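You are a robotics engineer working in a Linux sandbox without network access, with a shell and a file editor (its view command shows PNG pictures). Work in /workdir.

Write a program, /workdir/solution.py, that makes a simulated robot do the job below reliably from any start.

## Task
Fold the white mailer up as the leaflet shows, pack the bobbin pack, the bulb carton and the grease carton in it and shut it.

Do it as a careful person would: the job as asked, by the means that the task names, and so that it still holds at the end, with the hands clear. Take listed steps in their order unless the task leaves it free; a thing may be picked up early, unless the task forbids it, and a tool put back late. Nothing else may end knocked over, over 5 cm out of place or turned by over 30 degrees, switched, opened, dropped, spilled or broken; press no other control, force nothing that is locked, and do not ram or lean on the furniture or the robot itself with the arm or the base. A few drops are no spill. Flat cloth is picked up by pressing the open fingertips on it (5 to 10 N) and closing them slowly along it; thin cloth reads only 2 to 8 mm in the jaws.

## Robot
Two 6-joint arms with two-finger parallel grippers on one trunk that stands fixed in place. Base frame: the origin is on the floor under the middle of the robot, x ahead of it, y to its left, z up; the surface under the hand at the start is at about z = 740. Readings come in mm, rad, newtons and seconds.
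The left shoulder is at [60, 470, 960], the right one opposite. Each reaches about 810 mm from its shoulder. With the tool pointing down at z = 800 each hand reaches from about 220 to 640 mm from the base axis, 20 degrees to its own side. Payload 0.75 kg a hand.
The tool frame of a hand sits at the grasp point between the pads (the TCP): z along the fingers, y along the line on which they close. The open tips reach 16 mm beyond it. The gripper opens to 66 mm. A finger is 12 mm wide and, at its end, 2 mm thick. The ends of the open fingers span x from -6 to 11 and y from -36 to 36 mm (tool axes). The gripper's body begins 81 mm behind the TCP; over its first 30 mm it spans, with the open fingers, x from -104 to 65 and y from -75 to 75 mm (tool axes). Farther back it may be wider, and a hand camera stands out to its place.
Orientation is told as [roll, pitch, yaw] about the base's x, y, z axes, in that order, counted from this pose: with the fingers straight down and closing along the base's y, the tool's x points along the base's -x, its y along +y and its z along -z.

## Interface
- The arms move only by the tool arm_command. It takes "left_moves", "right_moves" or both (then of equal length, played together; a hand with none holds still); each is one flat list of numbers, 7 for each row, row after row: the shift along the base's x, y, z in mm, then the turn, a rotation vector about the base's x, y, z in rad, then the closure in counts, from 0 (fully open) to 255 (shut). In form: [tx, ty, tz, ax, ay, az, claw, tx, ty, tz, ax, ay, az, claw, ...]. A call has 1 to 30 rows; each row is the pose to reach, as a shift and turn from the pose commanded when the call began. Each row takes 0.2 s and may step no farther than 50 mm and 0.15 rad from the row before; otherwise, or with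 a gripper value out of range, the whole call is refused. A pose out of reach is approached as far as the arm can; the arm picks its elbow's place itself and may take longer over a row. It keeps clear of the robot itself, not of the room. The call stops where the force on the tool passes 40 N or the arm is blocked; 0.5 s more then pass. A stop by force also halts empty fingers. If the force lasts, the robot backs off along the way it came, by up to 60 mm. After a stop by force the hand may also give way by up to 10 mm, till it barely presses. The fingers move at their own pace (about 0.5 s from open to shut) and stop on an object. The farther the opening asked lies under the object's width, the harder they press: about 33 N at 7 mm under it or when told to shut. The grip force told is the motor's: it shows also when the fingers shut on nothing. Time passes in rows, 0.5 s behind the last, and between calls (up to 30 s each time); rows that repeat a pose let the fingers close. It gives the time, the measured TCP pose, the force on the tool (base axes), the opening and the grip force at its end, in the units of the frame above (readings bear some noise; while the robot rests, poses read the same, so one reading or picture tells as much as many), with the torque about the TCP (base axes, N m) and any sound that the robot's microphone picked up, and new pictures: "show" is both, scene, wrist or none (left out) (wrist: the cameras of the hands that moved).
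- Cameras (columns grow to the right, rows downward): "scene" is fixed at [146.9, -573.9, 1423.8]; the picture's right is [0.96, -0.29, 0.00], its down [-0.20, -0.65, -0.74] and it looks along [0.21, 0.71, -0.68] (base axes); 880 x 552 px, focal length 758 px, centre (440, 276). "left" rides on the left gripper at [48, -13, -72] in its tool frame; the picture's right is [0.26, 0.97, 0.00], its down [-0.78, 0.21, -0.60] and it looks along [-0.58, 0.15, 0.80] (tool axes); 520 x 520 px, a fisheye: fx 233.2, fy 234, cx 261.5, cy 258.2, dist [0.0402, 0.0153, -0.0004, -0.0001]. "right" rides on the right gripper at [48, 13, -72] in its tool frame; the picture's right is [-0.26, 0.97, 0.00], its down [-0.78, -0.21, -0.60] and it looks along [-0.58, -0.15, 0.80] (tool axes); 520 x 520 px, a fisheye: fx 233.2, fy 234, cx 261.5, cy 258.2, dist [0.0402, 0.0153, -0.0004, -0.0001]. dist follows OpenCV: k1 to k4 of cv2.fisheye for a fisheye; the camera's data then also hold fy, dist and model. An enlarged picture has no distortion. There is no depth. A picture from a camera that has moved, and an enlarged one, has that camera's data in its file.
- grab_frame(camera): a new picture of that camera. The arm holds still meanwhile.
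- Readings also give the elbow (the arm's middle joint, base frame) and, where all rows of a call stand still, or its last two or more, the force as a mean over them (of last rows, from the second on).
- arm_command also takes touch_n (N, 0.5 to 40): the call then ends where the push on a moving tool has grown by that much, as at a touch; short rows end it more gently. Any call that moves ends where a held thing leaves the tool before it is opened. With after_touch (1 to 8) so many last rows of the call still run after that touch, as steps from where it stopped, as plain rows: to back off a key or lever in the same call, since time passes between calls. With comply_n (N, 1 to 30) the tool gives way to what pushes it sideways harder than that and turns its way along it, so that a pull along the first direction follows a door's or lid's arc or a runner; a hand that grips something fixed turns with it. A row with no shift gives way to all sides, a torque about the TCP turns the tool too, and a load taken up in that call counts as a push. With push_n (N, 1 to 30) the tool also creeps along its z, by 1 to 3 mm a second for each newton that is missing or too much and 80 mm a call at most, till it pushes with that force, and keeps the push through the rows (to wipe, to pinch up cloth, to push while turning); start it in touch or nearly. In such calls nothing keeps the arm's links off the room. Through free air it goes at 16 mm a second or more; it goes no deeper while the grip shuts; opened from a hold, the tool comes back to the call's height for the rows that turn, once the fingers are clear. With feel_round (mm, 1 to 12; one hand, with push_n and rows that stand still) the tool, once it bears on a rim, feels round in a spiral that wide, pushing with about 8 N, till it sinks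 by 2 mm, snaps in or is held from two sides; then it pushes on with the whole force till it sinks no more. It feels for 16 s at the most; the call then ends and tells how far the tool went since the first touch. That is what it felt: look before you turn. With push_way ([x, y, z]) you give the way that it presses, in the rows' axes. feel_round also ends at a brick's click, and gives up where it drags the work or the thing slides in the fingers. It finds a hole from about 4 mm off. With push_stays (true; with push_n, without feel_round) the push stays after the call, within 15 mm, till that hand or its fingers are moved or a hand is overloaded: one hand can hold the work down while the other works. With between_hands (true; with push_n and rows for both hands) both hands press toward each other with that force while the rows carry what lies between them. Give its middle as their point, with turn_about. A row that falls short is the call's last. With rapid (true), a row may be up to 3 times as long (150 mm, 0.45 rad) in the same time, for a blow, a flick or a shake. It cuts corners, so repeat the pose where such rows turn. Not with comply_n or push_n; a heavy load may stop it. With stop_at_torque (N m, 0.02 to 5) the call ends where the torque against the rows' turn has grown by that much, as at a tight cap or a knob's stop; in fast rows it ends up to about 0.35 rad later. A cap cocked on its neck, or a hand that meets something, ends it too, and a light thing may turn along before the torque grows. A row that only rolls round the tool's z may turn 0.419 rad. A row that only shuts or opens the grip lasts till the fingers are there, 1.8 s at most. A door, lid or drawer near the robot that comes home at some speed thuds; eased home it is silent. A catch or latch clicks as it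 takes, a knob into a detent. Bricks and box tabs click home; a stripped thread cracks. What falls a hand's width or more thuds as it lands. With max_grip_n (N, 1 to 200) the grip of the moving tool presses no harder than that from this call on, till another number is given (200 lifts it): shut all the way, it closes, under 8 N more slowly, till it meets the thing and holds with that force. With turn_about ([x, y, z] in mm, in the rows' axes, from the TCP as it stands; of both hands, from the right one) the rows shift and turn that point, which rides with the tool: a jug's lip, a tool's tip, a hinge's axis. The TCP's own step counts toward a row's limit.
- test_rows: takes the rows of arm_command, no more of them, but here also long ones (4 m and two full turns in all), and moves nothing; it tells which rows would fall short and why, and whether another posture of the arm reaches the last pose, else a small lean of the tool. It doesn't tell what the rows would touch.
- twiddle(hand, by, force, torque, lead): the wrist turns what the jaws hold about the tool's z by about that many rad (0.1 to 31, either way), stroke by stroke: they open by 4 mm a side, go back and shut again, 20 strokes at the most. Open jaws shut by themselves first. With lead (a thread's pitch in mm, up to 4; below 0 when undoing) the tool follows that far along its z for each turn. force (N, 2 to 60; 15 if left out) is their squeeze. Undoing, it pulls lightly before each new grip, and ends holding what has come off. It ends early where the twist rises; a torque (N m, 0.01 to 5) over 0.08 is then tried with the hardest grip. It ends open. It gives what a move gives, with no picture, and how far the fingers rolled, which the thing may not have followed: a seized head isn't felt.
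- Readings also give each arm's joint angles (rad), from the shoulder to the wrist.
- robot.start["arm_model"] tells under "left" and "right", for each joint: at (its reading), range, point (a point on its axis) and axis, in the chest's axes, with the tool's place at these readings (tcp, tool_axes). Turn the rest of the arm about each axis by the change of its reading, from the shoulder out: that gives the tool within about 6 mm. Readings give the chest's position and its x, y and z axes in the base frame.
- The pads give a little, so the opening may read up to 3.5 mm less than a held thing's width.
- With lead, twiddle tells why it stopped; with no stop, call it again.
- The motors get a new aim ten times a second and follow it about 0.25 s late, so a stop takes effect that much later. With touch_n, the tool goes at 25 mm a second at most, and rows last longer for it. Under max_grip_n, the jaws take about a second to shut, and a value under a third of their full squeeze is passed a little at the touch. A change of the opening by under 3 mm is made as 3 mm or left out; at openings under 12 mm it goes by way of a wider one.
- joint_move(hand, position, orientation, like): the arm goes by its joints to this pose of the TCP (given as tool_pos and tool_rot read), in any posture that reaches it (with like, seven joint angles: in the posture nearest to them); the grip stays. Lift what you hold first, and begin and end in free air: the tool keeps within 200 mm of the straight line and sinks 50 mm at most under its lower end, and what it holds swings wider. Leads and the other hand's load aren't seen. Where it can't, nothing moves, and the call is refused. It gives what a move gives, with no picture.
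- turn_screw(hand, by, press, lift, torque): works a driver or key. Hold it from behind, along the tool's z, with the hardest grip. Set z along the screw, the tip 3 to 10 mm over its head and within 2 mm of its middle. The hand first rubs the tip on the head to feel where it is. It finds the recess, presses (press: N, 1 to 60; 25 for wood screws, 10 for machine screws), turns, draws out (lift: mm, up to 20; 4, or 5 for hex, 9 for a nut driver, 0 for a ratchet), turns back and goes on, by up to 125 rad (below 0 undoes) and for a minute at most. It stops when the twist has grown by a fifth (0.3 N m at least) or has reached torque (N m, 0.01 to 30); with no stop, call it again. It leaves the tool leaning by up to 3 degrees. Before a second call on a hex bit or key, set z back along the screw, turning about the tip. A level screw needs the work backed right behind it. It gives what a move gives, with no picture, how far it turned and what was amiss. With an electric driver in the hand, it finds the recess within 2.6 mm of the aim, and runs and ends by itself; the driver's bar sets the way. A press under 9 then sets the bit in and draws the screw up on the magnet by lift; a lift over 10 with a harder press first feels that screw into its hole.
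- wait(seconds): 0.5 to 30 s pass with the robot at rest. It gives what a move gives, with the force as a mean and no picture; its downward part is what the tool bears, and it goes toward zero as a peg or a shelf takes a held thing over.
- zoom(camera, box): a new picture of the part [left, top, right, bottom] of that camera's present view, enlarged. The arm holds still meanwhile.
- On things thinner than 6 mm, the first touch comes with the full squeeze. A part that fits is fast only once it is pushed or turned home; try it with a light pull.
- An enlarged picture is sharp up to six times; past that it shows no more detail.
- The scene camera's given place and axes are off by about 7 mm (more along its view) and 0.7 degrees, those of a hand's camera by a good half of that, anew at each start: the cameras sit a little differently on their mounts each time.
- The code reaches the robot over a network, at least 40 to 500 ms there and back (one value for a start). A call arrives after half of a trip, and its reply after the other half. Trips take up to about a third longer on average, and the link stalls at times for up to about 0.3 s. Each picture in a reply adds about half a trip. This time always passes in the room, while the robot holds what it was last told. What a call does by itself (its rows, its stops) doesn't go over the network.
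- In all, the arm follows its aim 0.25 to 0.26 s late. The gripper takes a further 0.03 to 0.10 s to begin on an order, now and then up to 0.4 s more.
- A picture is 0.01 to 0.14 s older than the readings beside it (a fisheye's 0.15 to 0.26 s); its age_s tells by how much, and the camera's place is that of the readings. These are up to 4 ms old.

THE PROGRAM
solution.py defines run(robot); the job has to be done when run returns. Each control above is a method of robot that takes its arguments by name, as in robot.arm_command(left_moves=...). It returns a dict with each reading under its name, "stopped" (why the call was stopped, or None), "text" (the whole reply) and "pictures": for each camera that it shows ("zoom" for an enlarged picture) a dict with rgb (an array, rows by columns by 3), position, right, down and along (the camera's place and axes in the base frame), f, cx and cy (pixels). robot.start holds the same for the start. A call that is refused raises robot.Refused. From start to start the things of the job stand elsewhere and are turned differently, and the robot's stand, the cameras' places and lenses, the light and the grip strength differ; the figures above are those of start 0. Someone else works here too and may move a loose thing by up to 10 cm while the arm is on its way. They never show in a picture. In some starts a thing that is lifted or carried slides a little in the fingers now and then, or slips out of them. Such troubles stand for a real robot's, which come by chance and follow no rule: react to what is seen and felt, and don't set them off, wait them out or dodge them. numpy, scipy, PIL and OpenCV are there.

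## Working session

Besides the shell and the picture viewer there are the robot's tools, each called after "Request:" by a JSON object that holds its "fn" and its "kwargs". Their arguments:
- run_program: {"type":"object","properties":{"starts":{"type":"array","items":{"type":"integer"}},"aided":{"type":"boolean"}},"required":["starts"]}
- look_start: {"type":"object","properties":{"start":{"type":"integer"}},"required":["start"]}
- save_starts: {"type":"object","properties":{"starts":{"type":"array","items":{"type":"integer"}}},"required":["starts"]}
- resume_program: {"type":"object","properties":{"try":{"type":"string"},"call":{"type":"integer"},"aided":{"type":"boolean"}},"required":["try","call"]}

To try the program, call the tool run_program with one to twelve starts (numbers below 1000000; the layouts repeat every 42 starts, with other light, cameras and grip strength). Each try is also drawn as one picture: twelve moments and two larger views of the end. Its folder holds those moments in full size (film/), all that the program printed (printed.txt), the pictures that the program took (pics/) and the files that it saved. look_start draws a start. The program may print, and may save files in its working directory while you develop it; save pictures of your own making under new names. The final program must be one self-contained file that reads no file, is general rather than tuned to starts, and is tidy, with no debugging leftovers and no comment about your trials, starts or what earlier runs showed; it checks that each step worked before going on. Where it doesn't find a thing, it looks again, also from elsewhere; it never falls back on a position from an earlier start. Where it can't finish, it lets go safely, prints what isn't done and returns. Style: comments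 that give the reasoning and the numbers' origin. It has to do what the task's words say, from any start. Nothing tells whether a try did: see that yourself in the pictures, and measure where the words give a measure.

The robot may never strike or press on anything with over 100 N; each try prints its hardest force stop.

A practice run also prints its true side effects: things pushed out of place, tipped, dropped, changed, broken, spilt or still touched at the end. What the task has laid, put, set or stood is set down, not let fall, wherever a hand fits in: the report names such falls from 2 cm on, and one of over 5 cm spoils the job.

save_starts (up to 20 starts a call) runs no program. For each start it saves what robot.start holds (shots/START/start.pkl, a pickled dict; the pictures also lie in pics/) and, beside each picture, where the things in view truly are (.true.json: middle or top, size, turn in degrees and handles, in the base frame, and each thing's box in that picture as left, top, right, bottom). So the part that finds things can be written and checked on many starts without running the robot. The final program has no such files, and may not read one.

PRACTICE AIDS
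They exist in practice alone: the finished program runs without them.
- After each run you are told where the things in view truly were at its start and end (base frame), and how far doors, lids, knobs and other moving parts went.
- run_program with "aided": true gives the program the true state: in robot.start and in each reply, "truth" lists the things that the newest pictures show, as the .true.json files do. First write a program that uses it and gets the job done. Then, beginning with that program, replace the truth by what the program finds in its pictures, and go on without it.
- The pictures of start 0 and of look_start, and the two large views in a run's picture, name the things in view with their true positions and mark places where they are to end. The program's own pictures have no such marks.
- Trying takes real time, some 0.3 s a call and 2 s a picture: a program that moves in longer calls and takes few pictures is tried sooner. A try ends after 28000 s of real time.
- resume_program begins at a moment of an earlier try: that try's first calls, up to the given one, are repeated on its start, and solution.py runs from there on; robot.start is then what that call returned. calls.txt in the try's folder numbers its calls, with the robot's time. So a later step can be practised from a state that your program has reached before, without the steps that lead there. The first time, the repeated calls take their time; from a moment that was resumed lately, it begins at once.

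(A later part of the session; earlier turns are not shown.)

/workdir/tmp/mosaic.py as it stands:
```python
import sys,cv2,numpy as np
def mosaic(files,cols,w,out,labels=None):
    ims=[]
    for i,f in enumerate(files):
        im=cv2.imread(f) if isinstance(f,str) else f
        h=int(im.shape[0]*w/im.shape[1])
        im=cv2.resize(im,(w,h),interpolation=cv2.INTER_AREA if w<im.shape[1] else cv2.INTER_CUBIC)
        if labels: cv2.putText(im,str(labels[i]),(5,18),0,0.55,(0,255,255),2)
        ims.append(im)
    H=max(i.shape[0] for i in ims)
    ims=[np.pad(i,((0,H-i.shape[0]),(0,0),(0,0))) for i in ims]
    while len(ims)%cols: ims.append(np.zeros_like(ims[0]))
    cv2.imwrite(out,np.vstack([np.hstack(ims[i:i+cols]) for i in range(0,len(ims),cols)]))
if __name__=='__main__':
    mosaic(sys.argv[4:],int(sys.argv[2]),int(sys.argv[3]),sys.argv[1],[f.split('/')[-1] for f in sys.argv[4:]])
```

```bash
cd /workdir && cat src/p4_room.py; cat src/p5_cell.py
```

```text
# ---------------------------------------------------------------- the table and the cartons

CELL = 4
GROUND = np.stack(np.meshgrid(np.arange(120, 900, CELL), np.arange(-480, 620, CELL), TABLE, indexing="ij"), -1)[:, :, 0]
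SLAB = (181, 838)                # the robot's own plate reaches this far forward and this high
BOARD = (35, 330)                # the leaflet leans back by so many degrees and is so tall


class Table:
    """The table's front and right edges and the foot of the leaflet, from views of the whole top."""

    def __init__(self, views, mailer):
        covered = cv2.dilate((panel_at(mailer.local(GROUND)[..., :2]) >= 0).astype(np.uint8), np.ones((7, 7)))
        charts = []
        for view in views:
            pixels = view.project(GROUND)
            red, green, blue = np.moveaxis(sample(view.rgb, pixels) + 0.01, 2, 0)
            seen = (sample(view.open, pixels) > 0) & (covered == 0)
            charts.append(np.where(seen, np.log(red * red / (green * blue)), np.nan))
        # The top's redness is above 0.4; floor and walls lie at least 0.12 lower, white paper 0.3 lower.
        charts, xs, ys = np.array(charts), GROUND[:, 0, 0], GROUND[0, :, 1]
        self.right = self.edge(charts[:, (xs > mailer.site[0] - 50) & (xs < 700)].swapaxes(1, 2), ys, mailer.site[1])
        self.front = self.edge(charts[:, :, (ys > self.right + 15) & (ys < 350)], xs, mailer.site[0])
        self.find_leaflet(charts)

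    @staticmethod
    def edge(charts, places, start):
        """Going down the charts' rows from `start`: the first that is table on one side only."""
        inner, outer = charts[:, 4:], charts[:, :-4]
        asked = (inner > 0.3) & np.isfinite(outer)
        share = ((inner - outer > 0.06) & asked).sum((0, 2)) / np.maximum(asked.sum((0, 2)), 40)
        rows = np.flatnonzero((share > 0.6) & (places[2:-2] < start))
        return places[2:-2][rows[rows > rows[-1] - 5]].mean() if len(rows) else places[0]

    def find_leaflet(self, charts):
        """Its foot is the longest straight border with table before it and paper behind it."""
        near, far = charts[:, :-4], charts[:, 4:]
        border = GROUND[2:-2][((near > 0.3) & (near < 1) & (far < 0.4 * near) & (far > -0.15)).any(0)]
        border = border[border[:, 1] > self.right]
        votes = []
        for yaw in range(-45, 46):
            counts = np.convolve(np.histogram(border @ about(Z, yaw)[:, 0], np.arange(0, 1200, 4))[0], np.ones(3), "same")
            votes.append((counts.max(), yaw, 4 * counts.argmax() + 2))
        count, yaw, far = max(votes)
        self.board = np.zeros((0, 3))
        self.foot = None
        if count > 100:                  # three cells deep and over 130 mm long
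            back, along, _ = about(Z, yaw).T
            ends = np.percentile(border[np.abs(border @ back - far) < 6] @ along, (1, 99)) + (-8, 8)
            self.foot = back, along, far, ends
            self.board = np.array([back * (far + up * sin(BOARD[0])) + along * s + Z * (TABLE + up * cos(BOARD[0]))
                                   for s in np.arange(*ends, 10) for up in range(0, BOARD[1], 10)])

    def before_leaflet(self, points):
        """How far points on the table are from the leaflet and the stand behind it."""
        if self.foot is None:
            return np.full(points.shape[:-1], 1000.0)
        back, along, far, ends = self.foot
        return np.maximum(far - points @ back, np.maximum(ends[0] - points @ along, points @ along - ends[1]))

    def margin(self, points):
        """How far points on the table are from its edges and from the leaflet."""
        return np.minimum(self.before_leaflet(points),
                          np.minimum(points[..., 0] - max(self.front, SLAB[0]), points[..., 1] - self.right))


# name: (width, length, height), and the test for its print in a balanced picture
CARTONS = {
    "bobbin pack": ((48, 70, 17), lambda r, g, b: (b > 1.25 * r) & (b > 1.08 * g)),
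    "grease carton": ((28, 80, 20), lambda r, g, b: (g > 1.12 * r) & (g > 1.02 * b)),
    "bulb carton": ((26, 62, 26), lambda r, g, b: r * r > 2.8 * g * b),
}
CUBE = np.array([(x, y, z) for x in (-0.5, 0.5) for y in (-0.5, 0.5) for z in (0, 1)])
COMPASS = np.array([(cos(a), sin(a)) for a in range(0, 360, 60)])
Spot = namedtuple("Spot", "view camera middle scale corner score shown")


class Carton(namedtuple("Carton", "name x y yaw size floor", defaults=[TABLE])):
    """A carton as it lies; `size` is its extent across (the way of `yaw`), along and up."""

    def world(self, points):
        return points * self.size @ about(Z, self.yaw).T + (self.x, self.y, self.floor)

    def cloud(self):
        steps = [np.linspace(0, 1, 2 + int(length / 7)) for length in self.size]
        return self.world(np.stack(np.meshgrid(*steps), -1).reshape(-1, 3) - (0.5, 0.5, 0))


def printed(view, name):
    return CARTONS[name][1](*np.moveaxis(view.rgb, 2, 0)) & (view.rgb.max(2) > 0.12) & (view.open > 0)


def spot_carton(view, name, floor):
    """A carton's rough place in one view, and a cut-out that tells how much each pixel speaks for it."""
    size, own = CARTONS[name][0], printed(view, name)
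    count, labels, stats, middles = cv2.connectedComponentsWithStats(cv2.dilate(own.astype(np.uint8), np.ones((7, 7))))
    areas = np.bincount(labels[own], minlength=count)
    for k in np.argsort(-areas)[:3]:
        middle = view.on_plane(middles[k], floor + size[2] / 2)
        scale = view.picture["f"] / np.linalg.norm(middle - view.camera()[0])      # pixels per mm
        if 150 < middle[0] < 850 and areas[k] > max(25, 0.12 * size[0] * size[1] * scale ** 2):
            break
    else:
        return None
    low, high = (np.clip(middles[k] + way * 85 * scale, 0, 520).astype(int) for way in (-1, 1))
    cut = np.s_[low[1]:high[1], low[0]:high[0]]
    rgb, shown = view.rgb[cut] + 0.01, view.open[cut] > 0
    tint = np.log(rgb[..., ::2] / rgb[..., 1:2])
    tan = shown & (view.kind[cut] < 0) & ~own[cut]
    score = np.where((view.hue[cut] < 0.07) & (rgb[..., 1] > 0.55), 0.6, 0)          # the label
    if tan.any():
        score[np.linalg.norm(tint - np.median(tint[tan], axis=0), axis=2) < 0.12] = -1      # the table, lit or shaded
    cv2.fillConvexPoly(score, cv2.convexHull(np.argwhere((own & (labels == k))[cut])[:, ::-1].astype(np.int32)), 0.6)
    for other in CARTONS:
        score[printed(view, other)[cut]] = 1 if other == name else -1
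    score = cv2.morphologyEx(score, cv2.MORPH_CLOSE, np.ones((5, 5)))                # print blurs into tan at its rims
    return Spot(view, view.camera(), middle, scale, low, (score * shown).astype(np.float32), shown)


def fit_carton(views, name, floor=TABLE):
    """Lay a carton's outline over its pixels in each view. Gives it, and how well it fits (1 at best), or None."""
    spots = [spot for spot in (spot_carton(view, name, floor) for view in views) if spot]
    if not spots:
        return None
    middle = max(spots, key=lambda spot: (spot.score == 1).sum()).middle
    spots = [spot for spot in spots if np.linalg.norm(spot.middle - middle) < 50]

    def covered(place, lying):
        """The score and the area inside the outline, in square mm."""
        corners, total = Carton(name, *place, lying, floor).world(CUBE), np.zeros(2)
        for spot in spots:
            inside = np.zeros(spot.score.shape, np.uint8)
            hull = cv2.convexHull(((spot.view.project(corners, spot.camera) - spot.corner) * 16).astype(np.int32))
            cv2.fillConvexPoly(inside, hull, 255, cv2.LINE_AA, 4)
            total += vec(np.vdot(inside, spot.score), inside.sum()) / 255 / spot.scale ** 2
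        return total

    fits = []
    # A carton that has fallen may lie on its side; its broad face is the likelier.
    for odds, order in ((1, (0, 1, 2)), (0.88, (2, 1, 0))):
        lying = vec(*CARTONS[name][0])[list(order)]
        place = max(((middle[0] + dx, middle[1] + dy, yaw) for dx, dy in [(0, 0), *(7 * COMPASS)]
                     for yaw in range(0, 180, 15)), key=lambda place: covered(place, lying)[0])
        simplex = place + np.vstack([np.zeros(3), np.diag([4, 4, 8])])
        fit = minimize(lambda place: -covered(place, lying)[0], place, method="Nelder-Mead",
                       options={"initial_simplex": simplex, "xatol": 0.3, "fatol": 3})
        fits.append((-odds * fit.fun, Carton(name, *fit.x, lying, floor), -fit.fun / covered(fit.x, lying)[1]))
    return max(fits, key=lambda fit: fit[0])[1:]


# ---------------------------------------------------------------- getting about and looking

LOOKOUTS = [(260, -100), (130, -220), (380, -60)]


def hand_of(side):
    return HANDS[side == RIGHT]


def side_of(hand):
    return RIGHT if hand == "right" else LEFT


class Cell:
    """The robot with all that it knows of the room, and moves that keep clear of it."""

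    def __init__(self, robot):
        self.robot, self.rig = robot, Rig(robot)
        self.arms = self.rig.arms
        self.box = self.table = None
        self.cartons, self.sittings = {}, []

    def gauge(self, hand, without=(), load=None, mailer=None):
        """A function of joint angles and gap: the room that is left round that arm, in mm.

        The need grows from nothing at the fingertips to 14 mm at the hand's body. `load` is a held thing, in tool axes.
        """
        arm, other = self.arms[hand], self.arms[hand_of(-side_of(hand))]
        things = {**self.cartons, "mailer": mailer or self.box}
        clouds = [thing.cloud() for name, thing in things.items() if thing and name not in without]
        tree = cKDTree(np.vstack([vec(0, 0, 0), *clouds, *([self.table.board] if self.table else [])]))
        partner = hand_pieces(*other.pose(), other.width) + [BALL + point for point in other.links(other.q)]
        partner = cKDTree(np.zeros((1, 3)) if "partner" in without else np.vstack(partner))

        def room(q, gap):
            tip, rot = arm.pose(q)
            own = np.vstack(hand_pieces(0, np.eye(3), gap) + ([] if load is None else [load]))
            points = np.vstack([own @ rot.T + tip, arm.links(q)[12:]])
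            need = np.r_[np.clip(-0.13 * own[:, 2] - 1, 0, 14), [55] * 8]
            slab = points[:, ::2] - SLAB
            free = np.minimum.reduce([tree.query(points, distance_upper_bound=90)[0], points[:, 2] - TABLE + 4,
                                      partner.query(points, distance_upper_bound=110)[0] - 12,
                                      np.linalg.norm(slab.clip(0), axis=1) + slab.max(1).clip(None, 0)])
            return (free - need).min()
        return room

    def ease(self, hand, goals, room):
        """The least room along some goals; nearness to a stretched arm, a straight wrist or a joint's end counts too."""
        arm, least = self.arms[hand], np.inf
        for goal in goals:
            try:
                q = arm.angles(goal.tip, goal.rot)
            except Unfinished:
                return -np.inf
            joints = min(q[4] - 0.25, (q - arm.limits[:, 0]).min(), (arm.limits[:, 1] - q).min())
            least = min(least, arm.latitude(q) / 2, 60 * joints, room(q, goal.gap))
        return least

    def here(self, hand):
        arm = self.arms[hand]
        return Goal(*arm.pose(arm.aim), arm.gap)

    def travel(self, hand, goal, without=(), load=None, pace=28):
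        """Take a hand through free air to a goal, by the shortest of some detours that leaves room."""
        arm, room, aside = self.arms[hand], self.gauge(hand, without, load), -side_of(hand) * Y
        ends = [(arm.aim, self.here(hand)), (arm.angles(goal.tip, goal.rot), goal)]
        tight = [room(q, end.gap) for q, end in ends]

        def spare(a, b):
            """Room beyond the 8 mm wanted on the way, or beyond what the ends themselves have."""
            rows, straight = arm.cut(*a, *b, 12)
            return min(room(q, gap) + 1 - min(8, *(t + 60 * np.abs(q - end[0]).sum() for t, end in zip(tight, ends)))
                       for q, gap, _ in arm.leg(*a, *b, int(rows) + 1, straight))

        def exits(q, end):
            back, found = -end.rot[:, 2], [(0, (q, end))]
            for way in (40 * Z, 100 * Z, 200 * Z, 80 * back, 80 * back + 120 * Z, 120 * aside + 60 * Z,
                        100 * aside - 80 * X + 120 * Z, 150 * aside - 60 * X + 240 * Z):
                moved = end._replace(tip=end.tip + way)
                if self.ease(hand, [moved], room) > 0:
                    found.append((np.linalg.norm(way), (arm.angles(moved.tip, moved.rot), moved)))
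            return found

        best, known = (spare(*ends), []), {}
        if best[0] < 0:
            outs, ins = exits(*ends[0]), exits(*ends[1])
            for _, i, k in sorted((a[0] + b[0], i, k) for i, a in enumerate(outs) for k, b in enumerate(ins))[1:]:
                out, into = outs[i][1], ins[k][1]
                for key, leg in (((0, i), (ends[0], out)), ((1, k), (into, ends[1]))):
                    if key not in known:
                        known[key] = spare(*leg)
                least = min(known[0, i], known[1, k])
                if least > best[0]:
                    best = max(best, (min(least, spare(out, into)), [out[1], into[1]]), key=lambda way: way[0])
                if best[0] >= 0:
                    break
        if best[0] < -9:
            raise Unfinished(f"the {hand} hand has no free way to {np.round(goal.tip)}")
        self.rig.move(**{hand: best[1] + [goal]}, pace=pace)

    def withdraw(self, hand):
        """Out of the other hand's way, on its own side."""
        side, room = side_of(hand), self.gauge(hand)
        goals = [Goal(vec(x, 60 - side * out, TABLE + up), leaning(-90 * side, 12, 180), 66)
                 for x, out, up in ((330, 320, 190), (330, 360, 240), (290, 400, 280))]
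        goal = max(goals, key=lambda goal: min(10, self.ease(hand, [goal], room)))
        if np.linalg.norm(self.here(hand).tip - goal.tip) > 15:
            self.travel(hand, goal)

    def give_way(self, hand):
        """Get the other hand out of this one's way."""
        self.withdraw(hand_of(-side_of(hand)))

    # Goals below are tuples (tip, axes, gap[, push]) in the mailer's own frame.

    def fly(self, hand, goal, **options):
        self.travel(hand, self.box.goal(*goal), **options)

    def go(self, hand, *goals, **options):
        return self.rig.move(**{hand: [self.box.goal(*goal) for goal in goals]}, **options)

    def settle(self, hand, goal, **options):
        self.rig.settle(**{hand: self.box.goal(*goal)}, **options)

    def at(self, hand):
        return self.box.local(self.arms[hand].pose()[0])

    def axes(self, hand):
        return self.box.rot.T @ self.arms[hand].pose()[1]

    def choose(self, hand, paths, without=(), enough=4):
        """The first of some paths that leaves enough room, else the roomiest."""
        room = self.gauge(hand, without)
        return max(paths, key=lambda path: min(enough, self.ease(hand, [self.box.goal(*g) for g in path], room)))

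    def sweep(self, paths, chunk=3, pace=6, most=14):
        """Follow paths against a load, in short pieces; what a soft arm falls short by is added to the next piece."""
        bias = {hand: np.zeros(3) for hand in paths}
        for first in range(0, max(map(len, paths.values())), chunk):
            pieces = {hand: path[first:first + chunk] for hand, path in paths.items()}
            self.rig.move(**{hand: [self.box.goal(g[0] + bias[hand], *g[1:]) for g in piece]
                             for hand, piece in pieces.items()}, pace=pace, touching=True)
            for hand, piece in pieces.items():
                bias[hand] += 0.7 * (piece[-1][0] - self.at(hand))
                bias[hand] *= min(1, most / np.linalg.norm(bias[hand]))

    def lookout(self, y=(260, -100), leans=(0, 32)):
        """Views of the whole table from high up, first down at its front edge, then ahead at the leaflet."""
        views = []
        for lean in leans:
            goals = {hand: Goal(vec(300, across, 1050), leaning(180, lean, 180), 0) for hand, across in zip(HANDS, y)}
            for hand in sorted(HANDS, key=lambda hand: -self.ease(hand, [goals[hand]], self.gauge(hand))):
                if self.ease(hand, [goals[hand]], self.gauge(hand)) > -5:
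                    self.travel(hand, goals[hand])
            views += [self.rig.look(hand) for hand in HANDS]
        return views

    def viewpoints(self, hand, count):
        """Poses that show the blank with the joints set as differently as can be."""
        arm, room, options = self.arms[hand], self.gauge(hand), []
        target = self.box.world((0, 50, 0))
        if hand == "right":
            target[1] = min(target[1], 130)
        for azimuth, lean in [(0, 0)] + [(a, lean) for lean in (22, 42) for a in range(0, 360, 30)]:
            for camera in range(0, 360, 45):
                rot = leaning(azimuth, lean, camera)
                sight = rot @ unit((-0.3, 0, 1))         # between the camera's axis and the fingers
                for height in (180, 250) if sight[2] < -0.6 else ():
                    goal = Goal(target + sight * height / sight[2] - rot @ (arm.lens[0] - TIP), rot, 66)
                    if goal.tip[2] > TABLE + 70 and self.ease(hand, [goal], lambda q, gap: room(q, gap) - 30) > 8:
                        options.append((arm.angles(goal.tip, rot), goal))
                        break
        options = [(q, goal) for q, goal in options if abs(q[3]) < 2.2]
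        if not options:
            return []
        spread = np.array([q for q, _ in options]) * (3, 3, 3, 1, 2, 0.7)
        picks = [np.linalg.norm(spread - spread.mean(0), axis=1).argmin()]
        while len(picks) < min(count, len(spread)):
            picks.append(np.linalg.norm(spread[:, None] - spread[picks], axis=2).min(1).argmax())
        return [options[k][1] for k in sorted(picks, key=lambda k: spread[k, 5])]

    def sit(self, view, wobble):
        """Add a picture of the flat blank to those that the arms are calibrated by."""
        fit = locate([view], self.box, 36, 6, loose=FLAT, wobble=wobble)
        good = fit.hits.sum() > max(50, 0.6 * fit.tries.sum())
        if good:
            self.sittings[-1][1].extend(fit.matches)
        return good

    def portray(self, count=7):
        """Picture the flat blank from all sides with both hands, and calibrate the arms anew."""
        good = []
        for hand in HANDS:
            self.give_way(hand)
            for goal in self.viewpoints(hand, count):
                self.travel(hand, goal)
                good.append(self.sit(self.rig.look(hand), 2))
            whites = [view.white for _, matches in self.sittings for view, *_ in matches if view.arm.name == hand]
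            self.arms[hand].white = np.median(whites, axis=0) if whites else None
        box, self.blur, settings = calibrate(self.arms, self.sittings)
        if np.mean(good) < 0.6 or self.blur > 2.2:
            self.sittings.pop()
            raise Unfinished("the pictures of the flat mailer do not agree")
        self.adopt(box, settings)

    def adopt(self, box, settings):
        self.box = box
        for arm, own in zip(self.arms.values(), settings):
            arm.offsets, arm.mount = own[:6], own[6:]

    def survey(self):
        """Find the blank, calibrate the arms on it, and map the table and the cartons."""
        for across in LOOKOUTS:
            views = self.lookout(across)
            fit = max((locate([view], Mailer(380, 190, -90), 180, 180, loose=FLAT, wobble=3) for view in views[:3]), key=merit)
            if merit(fit) > 50:
                break
        else:
            raise Unfinished("the flat mailer is not in sight")
        self.box = Mailer(*fit.mailer.site)
        self.sittings = [(self.box, [])]
        for view in views:
            self.sit(view, 3)
        self.adopt(*calibrate(self.arms, self.sittings)[::2])
        self.table = Table(views, self.box)
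        self.portray()
        self.table = Table(views, self.box)
        self.find_cartons(CARTONS)

    def find_cartons(self, names, views=()):
        """Find cartons on the table, in the given views or else in new ones from several places."""
        missing = list(names)
        for across in (None, *LOOKOUTS):
            views = self.lookout(across) if across else views
            for name in list(missing):
                found = fit_carton(views, name)
                if found and found[1] > 0.4:
                    self.cartons[name] = found[0]
                    missing.remove(name)
            if not missing:
                return
        raise Unfinished(f"the {missing[0]} is not in sight")
```

```bash
cd /workdir && ls runs | tail -12; d=runs/097_start20; ls $d; ls $d/pics | wc -l; grep -n "grab_frame" $d/calls.txt | awk -F: '{print NR": "$0}' | sed -n 95,112p | cut -c1-120; cat tmp/lib2.py; cat tmp/t47.py
```

```text
096_start20
096_start22
096_start26
096_start30
096_start37
096_start6
097_start13
097_start14
097_start20
097_start30
097_start37
097_start6
1.pkl
10.pkl
11.pkl
2.pkl
3.pkl
4.pkl
5.pkl
6.pkl
7.pkl
8.pkl
9.pkl
calls.txt
film
film.png
log.txt
pics
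printed.txt
sees.pkl
solution.py
720
95: 401:401 1130.9 s grab_frame
96: 414:414 1155.5 s grab_frame
97: 420:420 1168.7 s grab_frame
98: 448:448 1246.2 s grab_frame
99: 463:463 1282.6 s grab_frame
100: 469:469 1296.9 s grab_frame
101: 497:497 1375.5 s grab_frame
102: 499:499 1381.1 s grab_frame
103: 511:511 1402.4 s grab_frame
104: 513:513 1406.3 s grab_frame
105: 517:517 1421.7 s grab_frame
106: 520:520 1432.6 s grab_frame
107: 521:521 1432.7 s grab_frame
108: 524:524 1442.1 s grab_frame
109: 525:525 1442.3 s grab_frame
110: 530:530 1464.5 s grab_frame
111: 534:534 1479.9 s grab_frame
112: 537:537 1490.9 s grab_frame
import sys,glob,json,pickle,time
sys.path.insert(0,'/workdir/tmp')
for _f in sorted(glob.glob('/workdir/src/p[0-9]_*.py')): exec(compile(open(_f).read(),_f,'exec'))
from mosaic import mosaic
np.set_printoptions(precision=1, suppress=True, linewidth=170)
def start(n): return pickle.load(open(f'/workdir/shots/{n}/start.pkl','rb'))
def things(n): return {t['name']:t for k in('scene','left','right') for t in json.load(open(f'/workdir/shots/{n}/pics/000_{k}.true.json'))['things']}
def dots(im,uv,col,sc=1,r=1):
    for u in uv:
        if np.isfinite(u).all() and np.abs(u).max()<5000: cv2.circle(im,(int((u[0]+.5)*sc*16-8),int((u[1]+.5)*sc*16-8)),r*16,col,-1,cv2.LINE_AA,4)
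def overlay(v,m,sc=1,cam=None):
    im=(v.rgb[:,:,::-1]*230).clip(0,255).astype('u1'); im[v.open==0,0]|=96; im=cv2.resize(im,None,fx=sc,fy=sc)
    cam=cam or v.camera(); E=seen_edges(v,cam,m); f,s,k=find_edges(v,cam,E,2); u=v.project(E.point,cam); dots(im,u[f],(0,200,0),sc); dots(im,u[~f],(0,0,255),sc); return im
def load_views(fn):
    st,D=pickle.load(open(fn,'rb')); arms={h:Arm(h,st) for h in HANDS}; V=[]
    for h,pic,S,truth in D:
        for n,s in S.items(): arms[n].q,arms[n].width=s[:2]
        v=View(pic,arms[h],arms.values()); v.truth={t['name']:t for t in truth}; v.lag=S[h][2]; V.append(v)
    return st,arms,V
def tsite(T): t=T['white mailer']; return Mailer(*t['centre'][:2],t['yaw'])
def start_views(n):
    st=start(n); arms={h:Arm(h,st) for h in HANDS}; c=pickle.load(open('/workdir/tmp/startcal.pkl','rb'))[n]
    for h in HANDS: arms[h].offsets,arms[h].mount=c[0][h]
    return arms,[View(st['pictures'][h],arms[h],arms.values()) for h in HANDS],Mailer(*c[1])

import os
def calibrated(fn,arms,V):
    c=f'/workdir/runs/{fn}/cal.pkl'
    if not os.path.exists(c):
        m=tsite(V[0].truth); M=[locate([v],m,24,6,loose=FLAT,wobble=3).matches[0] for v in V]; m,rms=calibrate(arms,[(m,M)]); pickle.dump(({h:(a.offsets,a.mount) for h,a in arms.items()},m.site),open(c,'wb'))
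    d,s=pickle.load(open(c,'rb'))
    for h in HANDS: arms[h].offsets,arms[h].mount=d[h]
    return Mailer(*s)
class FakeRobot:
    def __init__(s,n=39): s.start=start(n)
def fake(site,folds={},foot=560,front=238,right=-280,n=39):
    J=Job(FakeRobot(n)); J.box=Mailer(*site,folds); t=J.table=Table.__new__(Table); t.front,t.right=front,right; t.foot=(X,Y,foot,(-150,450))
    t.board=np.array([X*(foot+up*sin(35))+Y*s+Z*(TABLE+up*cos(35)) for s in range(-150,450,10) for up in range(0,330,10)])
    put(J,'left',Goal(vec(300,500,1000),leaning(0,0,180),66)); put(J,'right',Goal(vec(300,-500,1000),leaning(0,0,180),66)); return J
def put(J,h,g):
    if not isinstance(g,Goal): g=J.box.goal(*g)
    a=J.arms[h]; a.q=a.aim=a.angles(g.tip,g.rot); a.width=a.gap=g.gap
def why(J,h,g,k=3,without=()):
    if not isinstance(g,Goal): g=J.box.goal(*g)
    a=J.arms[h]; o=J.arms[hand_of(-side_of(h))]
    try: q=a.angles(g.tip,g.rot)
    except Unfinished as e: return 'UNREACHABLE'
    names=['f+']*4+['f-']*4+['rail','d405','motor','eye']; P=hand_pieces(0,np.eye(3),g.gap); L=np.concatenate([[n]*len(p) for n,p in zip(names,P)]+[['arm']*8]); own=np.vstack(P)
    W=np.vstack([own@g.rot.T+g.tip,a.links(q)[12:]]); need=np.r_[np.clip(-.13*own[:,2]-1,0,14),[55]*8]; dep=np.r_[-own[:,2],[300]*8]; out=[]
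    C={str(n):J.box.placed(FACE_POINT[m],np.full(m.sum(),i)) for i,n in enumerate(NAMES) for m in[panel_at(FACE_POINT[:,:2])==i] if m.any() and 'mailer' not in without}; C['leaf']=J.table.board; C.update({n:c.cloud() for n,c in J.cartons.items() if n not in without})
    D={n:cKDTree(c).query(W)[0] for n,c in C.items()}; D['table']=W[:,2]-TABLE+4; s=W[:,::2]-SLAB; D['slab']=np.linalg.norm(s.clip(0),axis=1)+s.max(1).clip(None,0)
    D['other']=cKDTree(np.vstack(hand_pieces(*o.pose(),o.width)+[BALL+p for p in o.links(o.q)])).query(W)[0]-12
    for n,d in D.items():
        v=np.where(dep>14,d-need,99); i=v.argmin(); out.append((v[i],f"{L[i]}@{dep[i]:.0f}-{n}"))
    out+=[((REACH+10-a.span(q))/2,'span'),(60*(q[4]-.25),'q5'),(60*min((q-a.limits[:,0]).min(),(a.limits[:,1]-q).min()),'limit')]
    return ' | '.join(f"{n}:{v:.0f}" for v,n in sorted(out)[:k]).replace("'","").replace(', ',',')
def climb(f,x,step,n=250,seed=0):
    r=np.random.default_rng(seed); x=np.array(x,float); b=f(x); step=np.array(step,float)
    for i in range(n):
        y=x+step*r.normal(size=len(x))*(r.random(len(x))<.6)*(1-.85*i/n); v=f(y)
        if v>b: x,b=y,v
    return x,b
def gauge2(J,h,skip=14,without=()):
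    a=J.arms[h]; o=J.arms[hand_of(-side_of(h))]
    tree=cKDTree(np.vstack([J.box.cloud(),J.table.board]+[c.cloud() for n,c in J.cartons.items() if n not in without]))
    partner=cKDTree(np.vstack(hand_pieces(*o.pose(),o.width)+[BALL+p for p in o.links(o.q)]))
    def room(q,gap):
        tip,rot=a.pose(q); own=np.vstack(hand_pieces(0,np.eye(3),gap)); own=own[own[:,2]<-skip]
        P=np.vstack([own@rot.T+tip,a.links(q)[12:]]); need=np.r_[np.clip(-.13*own[:,2]-1,0,14),[55]*8]; s=P[:,::2]-SLAB
        return (np.minimum.reduce([tree.query(P,distance_upper_bound=90)[0],P[:,2]-TABLE+4,partner.query(P,distance_upper_bound=110)[0]-12,np.linalg.norm(s.clip(0),axis=1)+s.max(1).clip(None,0)])-need).min()
    return room
def load_sees(*runs):
    out=[]
    for run in runs:
      for d in sorted(glob.glob(f'/workdir/runs/{run}*')):
        if not os.path.exists(d+'/sees.pkl'): continue
        st,D=pickle.load(open(d+'/sees.pkl','rb'))
        for e in D:
            arms={h:Arm(h,st) for h in HANDS}; V=[]
            for h in HANDS:
                c=e['cal'][h]; arms[h].offsets,arms[h].mount=c[:2]; arms[h].white=c[2] if len(c)>2 else {'left':vec(230,236,230),'right':vec(240,234,221)}[h]
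            for h,pic,S in e['V']:
                for n,s in S.items(): arms[n].q,arms[n].width=s
                V.append(View(pic,arms[h],arms.values()))
            e['V']=V; e['run']=d.split('/')[-1]; e['G']=Mailer(*e['guess'][0],e['guess'][1]); e['T']=Mailer(*e['true'][0],{**e['guess'][1],**e['true'][1]}); out.append(e)
    return out
def sh(k): return k if isinstance(k,str) else ''.join(w[0] for w in k[0].split())+'LR'[k[1]>0]
def iter_sees(d,white=None,pick=None):
    st,D=pickle.load(open(f'/workdir/runs/{d}/sees.pkl','rb'))
    for e in D:
        if pick and not pick(e): continue
        e=dict(e); arms={h:Arm(h,st) for h in HANDS}; V=[]
        for h in HANDS:
            c=e['cal'][h]; arms[h].offsets,arms[h].mount=c[:2]; arms[h].white=white[h] if white else c[2]
        for h,pic,S in e['V']:
            for n,s in S.items(): arms[n].q,arms[n].width=s
            V.append(View(pic,arms[h],arms.values()))
        e['V']=V; e['run']=d; e['G']=Mailer(*e['guess'][0],e['guess'][1]); e['T']=Mailer(*e['true'][0],{**e['guess'][1],**e['true'][1]}); yield e
from lib2 import *
from PIL import Image
run=sys.argv[1]; d=f'/workdir/runs/{run}/'; P1=pickle.load(open(d+'1.pkl','rb')); P2=pickle.load(open(d+'2.pkl','rb')); st=P2['start']
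arms={h:Arm(h,st) for h in HANDS}; V=[]
for f in sorted(glob.glob(d+'pics/*.json'))[3:70]:
    if 'true' in f or 'scene' in f: continue
    p=json.load(open(f)); h=f.split('_')[-1][:-5]; a=arms[h]; p['rgb']=np.array(Image.open(f[:-4]+'png').convert('RGB')); p['position']=vec(*p['position'])
    a.offsets=np.zeros(6); rot=camera_axes(p)@a.lens[1].T; tcp=p['position']-rot@a.lens[0]
    try: a.q=a.angles(tcp+rot@TIP,rot)
    except Unfinished: continue
    a.width=0 if tcp[2]>1040 and abs(tcp[0]-298)<14 else 66
    a.offsets,a.mount,a.white=(P2['arms'][h][k] for k in('offsets','mount','white'))
    v=View(p,a,[a]); o=f.split('/')[-1][:-5]
    best=max((fit_mailer([v],Mailer(*P['box'][0]),FLAT,2) for P in(P1,P2)),key=merit); k=np.argmin([np.abs(best.mailer.site-P['box'][0]).max() for P in(P1,P2)]); m=Mailer(*(P1,P2)[k]['box'][0])
    if best.hits.sum()<50: continue
    _,pts,pix,ac=best.matches[0]; r=dot(v.project(m.world(pts))-pix,ac)
    print(o,k,int(best.hits.sum()),int(best.tries.sum()),f'{np.sqrt(np.mean(r**2)):.2f}',np.degrees(v.q).round())
print({h:(np.degrees(a.offsets),a.mount[:3],np.degrees(a.mount[3:])) for h,a in arms.items()})
```

```bash
cd /workdir && cat src/p1_core.py
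```

```text
from collections import namedtuple
from contextlib import suppress
from functools import partial
from itertools import chain

import cv2
import numpy as np
from scipy.optimize import least_squares, minimize
from scipy.spatial import cKDTree
from scipy.spatial.transform import Rotation

HANDS = ("left", "right")
X, Y, Z = np.eye(3)


# ---------------------------------------------------------------- geometry

def vec(*values):
    return np.array(values, float)


def unit(v):
    return np.asarray(v, float) / np.linalg.norm(v)


def turn(v):
    """Rotation matrix of a rotation vector (Rodrigues)."""
    angle = np.sqrt(v[0] * v[0] + v[1] * v[1] + v[2] * v[2])
    if angle < 1e-12:
        return np.eye(3)
    k = np.array([[0, -v[2], v[1]], [v[2], 0, -v[0]], [-v[1], v[0], 0]]) / angle
    return np.eye(3) + np.sin(angle) * k + (1 - np.cos(angle)) * (k @ k)


def about(axis, degrees):
    return turn(unit(axis) * np.radians(degrees))


def cos(degrees):
    return np.cos(np.radians(degrees))


def sin(degrees):
    return np.sin(np.radians(degrees))


def compass(degrees):
    return vec(cos(degrees), sin(degrees), 0)


def rotvec(matrix):
    return Rotation.from_matrix(matrix).as_rotvec()


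def tool_axes(reading):
    """Columns: the tool's x, y, z for a [roll, pitch, yaw] reading."""
    return Rotation.from_euler("xyz", reading).as_matrix() @ np.diag([-1.0, 1.0, -1.0])


def camera_axes(picture):
    axes = np.column_stack([picture[k] for k in ("right", "down", "along")])
    return Rotation.from_matrix(axes).as_matrix()


def pointing(way, side):
    """Tool axes with the fingers along `way` and the camera toward `side`."""
    z = unit(way)
    x = unit(side - z * (z @ side))
    return np.column_stack([x, np.cross(z, x), z])


def leaning(azimuth, lean, camera):
    """Tool axes of a hand whose body leans toward one compass direction and has its camera toward another."""
    return pointing(-Z - np.tan(np.radians(lean)) * compass(azimuth), compass(camera))


# ---------------------------------------------------------------- arms

class Unfinished(Exception):
    """A step has not worked."""


JOINTS = [0, 1, 3, 4, 5, 6]      # the third of the seven readings is a dummy
TIP = vec(2.3, 0, 16)
WRIST = vec(0, 0, -199.75)
SLACK = vec(4.7, 2, 9, 3.2, 2.8, 6.3) * 1e-3
LOADED_SLACK = vec(0, 0.56, 0, 0, 0, 0)
SAG = vec(5.5, 2.75, 2.9, 11.5, 11.5, 14) * 1e-3
ROW_TURN = 0.11
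REACH, CRAMP = 585, 185
HAND_LENGTH = 216
Goal = namedtuple("Goal", "tip rot gap push", defaults=[np.zeros(3)])

# The hand's shape, measured in pictures of one hand taken by the other: cross sections
# (distance behind the fingertips, x from, x to, y from, y to) in tool axes.
FINGER = [(0, -5.2, 5.2, 0, 1.5), (54, -25, 14, 5, 25), (56, -26, 25, 5, 26), (76, -31, 25, 7, 26), (92, -21, 15, 7, 26)]
BLOCKS = [[(90, -40, 25, -78, 78), (120, -40, 25, -78, 78)],          # the fingers' rail
          [(110, -118, -30, -27, 27), (160, -118, -30, -27, 27)],     # the unused depth camera
          [(120, -32, 32, -34, 34), (240, -32, 32, -34, 34)],         # motors
          [(88, 25, 65, -25, 25), (112, 25, 65, -25, 25)]]            # the fisheye


def solid(front, back):
    """Points that fill the piece between two cross sections."""
    points = []
    for t in np.linspace(0, 1, 2 + int((back[0] - front[0]) / 12)):
        depth, x0, x1, y0, y1 = vec(*front) * (1 - t) + vec(*back) * t
        points += [(x, y, -depth) for x in np.linspace(x0, x1, 2 + int((x1 - x0) / 20))
                   for y in np.linspace(y0, y1, 2 + int((y1 - y0) / 20))]
    return np.array(points)


FINGER_PIECES = [solid(*pair) for pair in zip(FINGER, FINGER[1:])]
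BLOCK_PIECES = [solid(*pair) for pair in BLOCKS]
BALL = 40 * np.vstack([np.eye(3), -np.eye(3)])


def hand_pieces(tip, rot, gap):
    """The hand as a list of convex clouds of points; the fisheye comes last."""
    fingers = [(piece + Y * gap / 2) * (1, side, 1) for side in (1, -1) for piece in FINGER_PIECES]
    return [piece @ rot.T + tip for piece in fingers + BLOCK_PIECES]


class Arm:
    """One arm: its chain, its calibration and what it was last told."""

    def __init__(self, name, start):
        model = start["arm_model"][name]
        chest = vec(*start["chest position"])
        self.name = name
        self.rest = vec(*model["at"])[JOINTS]
        self.limits = np.array(model["range"])[JOINTS]
        self.points = np.array(model["point"])[JOINTS] + chest
        self.axes = np.array([unit(model["axis"][j]) for j in JOINTS])
        self.tcp = vec(*model["tcp"]) + chest
        self.frame = Rotation.from_matrix(np.array(model["tool_axes"]).T).as_matrix()
        self.offsets = np.zeros(6)       # true joint angles less the readings
        self.mount = np.zeros(6)         # the camera's shift and turn, in its own axes
        self.white = None                # how white card looks to the camera
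        self.gap = start[name + "_grip_width"]
        self.push = np.zeros(3)
        self.q = self.rest.copy()
        self.read(start)
        self.lag = np.zeros(6)           # where in its slack each joint's command stands
        self.order = self.q + self.sag(self.q)
        self.aim = self.q.copy()         # where the last path was to end
        picture = start["pictures"][name]
        _, _, tcp, rot = self.chain(self.q)
        self.lens = (rot.T @ (picture["position"] - tcp), rot.T @ camera_axes(picture))

    def chain(self, q):
        """Joint points, joint axes, TCP and tool axes at the angles q."""
        rot, shift = np.eye(3), np.zeros(3)
        points, axes = np.empty((6, 3)), np.empty((6, 3))
        for j in range(6):
            points[j], axes[j] = rot @ self.points[j] + shift, rot @ self.axes[j]
            rot = rot @ turn(self.axes[j] * (q[j] - self.rest[j]))
            shift = points[j] - rot @ self.points[j]
        return points, axes, rot @ self.tcp + shift, rot @ self.frame

    def solve(self, tcp, rot, q):
        """Joint angles near q for a TCP pose, or None."""
        for _ in range(40):
            points, axes, at, now = self.chain(q)
            miss = np.r_[(tcp - at) / 200, rotvec(rot @ now.T)]
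            if np.abs(miss).max() < 2e-5:
                return q
            jac = np.vstack([np.cross(axes, at - points).T / 200, axes.T])
            step = np.linalg.solve(jac.T @ jac + 1e-6 * np.eye(6), jac.T @ miss)
            q = q + step * min(1, 0.3 / np.abs(step).max())
        return None

    def load(self, q):
        points, axes, tcp, rot = self.chain(q)
        masses = [(1, 0.79, points[1] + 0.75 * (points[2] - points[1])),
                  (2, 0.32, (points[2] + points[3]) / 2), (3, 0.41, (points[3] + points[4]) / 2),
                  (5, 0.70, tcp + rot @ vec(-20, 0, -100))]
        return vec(*[sum(np.cross(at - points[j], vec(0, 0, -9.81e-3 * kg)) @ axes[j]
                         for last, kg, at in masses if last >= j) for j in range(6)])

    def sag(self, q, push=None):
        """How far each joint's command must lie ahead to bear the arm and to push."""
        torque = -self.load(q)
        if push is not None:
            points, axes, tcp, rot = self.chain(q)
            torque += np.cross(axes, tcp + rot @ TIP - points) @ push / 1000
        return SAG * torque

    def read(self, reply):
        """Joint angles from the TCP reading, which is finer than their own."""
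        coarse = vec(*reply[self.name + "_joint angles"])[JOINTS]
        points, axes, tcp, rot = self.chain(coarse)
        miss = vec(*reply[self.name + "_tool_pos"]) - tcp
        jac = np.cross(axes, tcp - points).T
        self.q = coarse + jac.T @ np.linalg.solve(jac @ jac.T + 100 * np.eye(3), miss)
        self.width = reply[self.name + "_grip_width"]
        self.force = vec(*reply[self.name + "_wrist_force"])

    def pose(self, q=None):
        """True place of the fingertips and true tool axes."""
        _, _, tcp, rot = self.chain((self.q if q is None else q) + self.offsets)
        return tcp + rot @ TIP, rot

    def links(self, q):
        """Points along the middle of the upper arm and of the forearm, which are about 80 mm thick."""
        joints = self.chain(q + self.offsets)[0]
        return np.vstack([np.linspace(a, b, 10) for a, b in (joints[1:3], joints[2:5:2])])

    def reach(self, target, lever, q):
        """Turn the first three joints of q till the point `lever` of the tool is on the target."""
        q = q.copy()
        for _ in range(40):
            points, axes, tcp, rot = self.chain(q + self.offsets)
            at = tcp + rot @ lever
            if np.abs(target - at).max() < 0.01:
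                return q
            step = np.linalg.lstsq(np.cross(axes[:3], at - points[:3]).T, target - at, rcond=None)[0]
            q[:3] += step * min(1, 0.3 / np.abs(step).max())
        raise Unfinished(f"the {self.name} arm cannot reach {np.round(target)}")

    def angles(self, tip, rot):
        """Joint readings that put the fingertips there, with the elbow up and the wrist unwound."""
        q = self.reach(tip + rot @ (WRIST - TIP), WRIST, self.rest)
        q[3:] = -self.offsets[3:]
        _, axes, _, straight = self.chain(q + self.offsets)
        sense = np.sign(axes[3] @ straight[:, 2])
        q[3:] += Rotation.from_matrix(straight.T @ rot).as_euler("ZYZ") * vec(sense, 1, sense)
        q = self.reach(tip, TIP, q)
        if (q < self.limits[:, 0]).any() or (q > self.limits[:, 1]).any():
            raise Unfinished(f"the {self.name} arm's joints do not allow the pose at {np.round(tip)}")
        return q

    def camera(self, q, offsets=None, mount=None):
        """True place and axes of the hand's camera."""
        offsets = self.offsets if offsets is None else offsets
        mount = self.mount if mount is None else mount
        _, _, tcp, rot = self.chain(q + offsets)
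        return tcp + rot @ (self.lens[0] + self.lens[1] @ mount[:3]), rot @ self.lens[1] @ turn(mount[3:])

    def leg(self, old_q, old, q, new, count, straight):
        """Steps of (angles, gap, push) from one goal to the next.

        The wrist's joints turn evenly, which never winds one up; with `straight` the others keep the tips on a line.
        """
        steps = []
        for t in np.arange(1, count + 1) / count:
            between = old_q + t * (q - old_q)
            if straight:
                between = self.reach(old.tip + t * (new.tip - old.tip), TIP, between)
            steps.append((between, old.gap + t * (new.gap - old.gap), old.push + t * (new.push - old.push)))
        return steps

    def cut(self, old_q, old, q, new, pace):
        """How many rows a leg needs, and whether it can go straight without stretching or cramping the arm."""
        try:
            angles = [step[0] for step in self.leg(old_q, old, q, new, 8, True)]
            straight = min(map(self.latitude, angles)) > min(10, self.latitude(old_q) - 5, self.latitude(q) - 5)
        except Unfinished:
            straight = False
        if not straight:
            angles = np.linspace(old_q, q, 9)[1:]
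        angles = np.array([old_q, *angles])
        stride = np.linalg.norm(np.diff([self.pose(between)[0] for between in angles], axis=0), axis=1).max()
        swing = np.abs(np.diff(angles, axis=0)).sum(1).max()
        return max(1, 8 * stride / pace, 8 * swing / ROW_TURN, np.linalg.norm(new.push - old.push) / 5), straight

    def span(self, q):
        """The wrist's distance from the shoulder."""
        points, _, tcp, rot = self.chain(q)
        return np.linalg.norm(tcp + rot @ WRIST - points[1])

    def latitude(self, q):
        """How far the wrist is from the end of its reach, and from the shoulder's axis, near which the arm whips round."""
        points, _, tcp, rot = self.chain(q)
        return min(REACH + 10 - self.span(q), np.linalg.norm((tcp + rot @ WRIST - points[0])[:2]) - CRAMP)

    def rows(self, steps):
        """Rows of one call that lead the joints through (angles, gap, push) steps."""
        _, _, tcp0, rot0 = self.chain(self.order)
        rows = []
        for q, gap, push in steps:
            ahead = self.sag(q, push)
            strain, slack = ahead - self.sag(q), SLACK + LOADED_SLACK * np.abs(ahead)
            self.lag = np.clip(self.lag + 8 * (q - self.aim), -slack, slack)
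            self.lag = np.where(np.abs(strain) > slack, slack * np.sign(strain), self.lag)
            self.aim, self.gap, self.push = q, gap, push
            self.order = q + ahead + self.lag
            _, _, tcp, rot = self.chain(self.order)
            claw = np.clip(255 * (1 - gap / 66), 0, 255)
            rows += [*(tcp - tcp0), *rotvec(rot @ rot0.T), round(claw)]
        return [float(v) for v in rows]

    def take_stock(self, before):
        """After a free move: the command is whatever explains the readings."""
        sag = self.sag(self.q)
        slack = SLACK + LOADED_SLACK * np.abs(sag)
        driven = (np.abs(self.q - before) > 3e-3) & (np.abs(self.lag) >= 0.9 * slack)
        self.lag = np.where(driven, self.lag, np.clip(self.order - sag - self.q, -slack, slack))
        self.aim, self.push = self.q.copy(), np.zeros(3)
        self.order = self.q + sag + self.lag


class Rig:
    """Both arms, moved along paths of (fingertip place, tool axes, gap)."""

    def __init__(self, robot):
        self.robot = robot
        self.arms = {name: Arm(name, robot.start) for name in HANDS}
        self.reply, self.clicks = robot.start, 0

    def note(self, reply):
        self.reply = reply
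        self.clicks += str(reply.get("heard")).count("click")
        for arm in self.arms.values():
            arm.read(reply)

    def plan(self, paths, pace, touching):
        """Cut the paths into rows of at most `pace` mm; the hands keep in step."""
        plans = {name: [] for name in paths}
        last = {name: (arm.aim, Goal(*arm.pose(arm.aim), arm.gap, arm.push)) for name, arm in self.arms.items()}
        for k in range(max(map(len, paths.values()))):
            goals = {name: path[min(k, len(path) - 1)] for name, path in paths.items()}
            ends = {name: (self.arms[name].angles(goal.tip, goal.rot), goal) for name, goal in goals.items()}
            if touching and any(np.abs(ends[name][0] - last[name][0]).max() > 1.8 for name in paths):
                raise Unfinished("the wrist would have to unwind in the middle of the work")
            cuts = {name: self.arms[name].cut(*last[name], *ends[name], pace) for name in paths}
            count = int(np.ceil(max(rows for rows, _ in cuts.values()) - 0.01))
            for name, steps in plans.items():
                steps += self.arms[name].leg(*last[name], *ends[name], count, cuts[name][1])
            last = ends
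        return plans

    def move(self, pace=28, touching=False, **options):
        """Follow left= and right= paths. Unless `touching`, the hands end in free air. False if a grip is lost."""
        paths = {name: options.pop(name) for name in HANDS if name in options}
        paths = {name: path if isinstance(path, list) else [path] for name, path in paths.items()}
        plans = self.plan(paths, pace, touching)
        for first in range(0, len(next(iter(plans.values()))), 30):
            before = {name: dict(vars(self.arms[name])) for name in plans}
            rows = {name + "_moves": self.arms[name].rows(steps[first:first + 30]) for name, steps in plans.items()}
            try:
                self.note(self.robot.arm_command(**rows, **options))
            except self.robot.Refused as refusal:
                for name in plans:
                    vars(self.arms[name]).update(before[name])
                raise Unfinished(f"a move was refused ({refusal})") from refusal
            stopped = self.reply["stopped"] or "out of reach" * ("out of reach" in self.reply["text"])
            if stopped or not touching:
                for name in plans:
                    self.arms[name].take_stock(before[name]["q"])
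            if "held thing left" in stopped:
                return False
            if stopped:
                raise Unfinished(f"a move was cut short ({stopped[:70]})")
        return True

    def settle(self, within=0.8, tries=4, **goals):
        """Nudge the hands onto their goals."""
        for _ in range(tries):
            off = {name: goal for name, goal in goals.items()
                   if np.linalg.norm(self.arms[name].pose()[0] - goal[0]) > within}
            if not off:
                break
            self.move(**off)

    def look(self, name):
        """A picture by one hand's camera, with both arms blanked out."""
        self.seen = self.robot.grab_frame(camera=name)
        return View(self.seen["pictures"][name], self.arms[name], self.arms.values())
```

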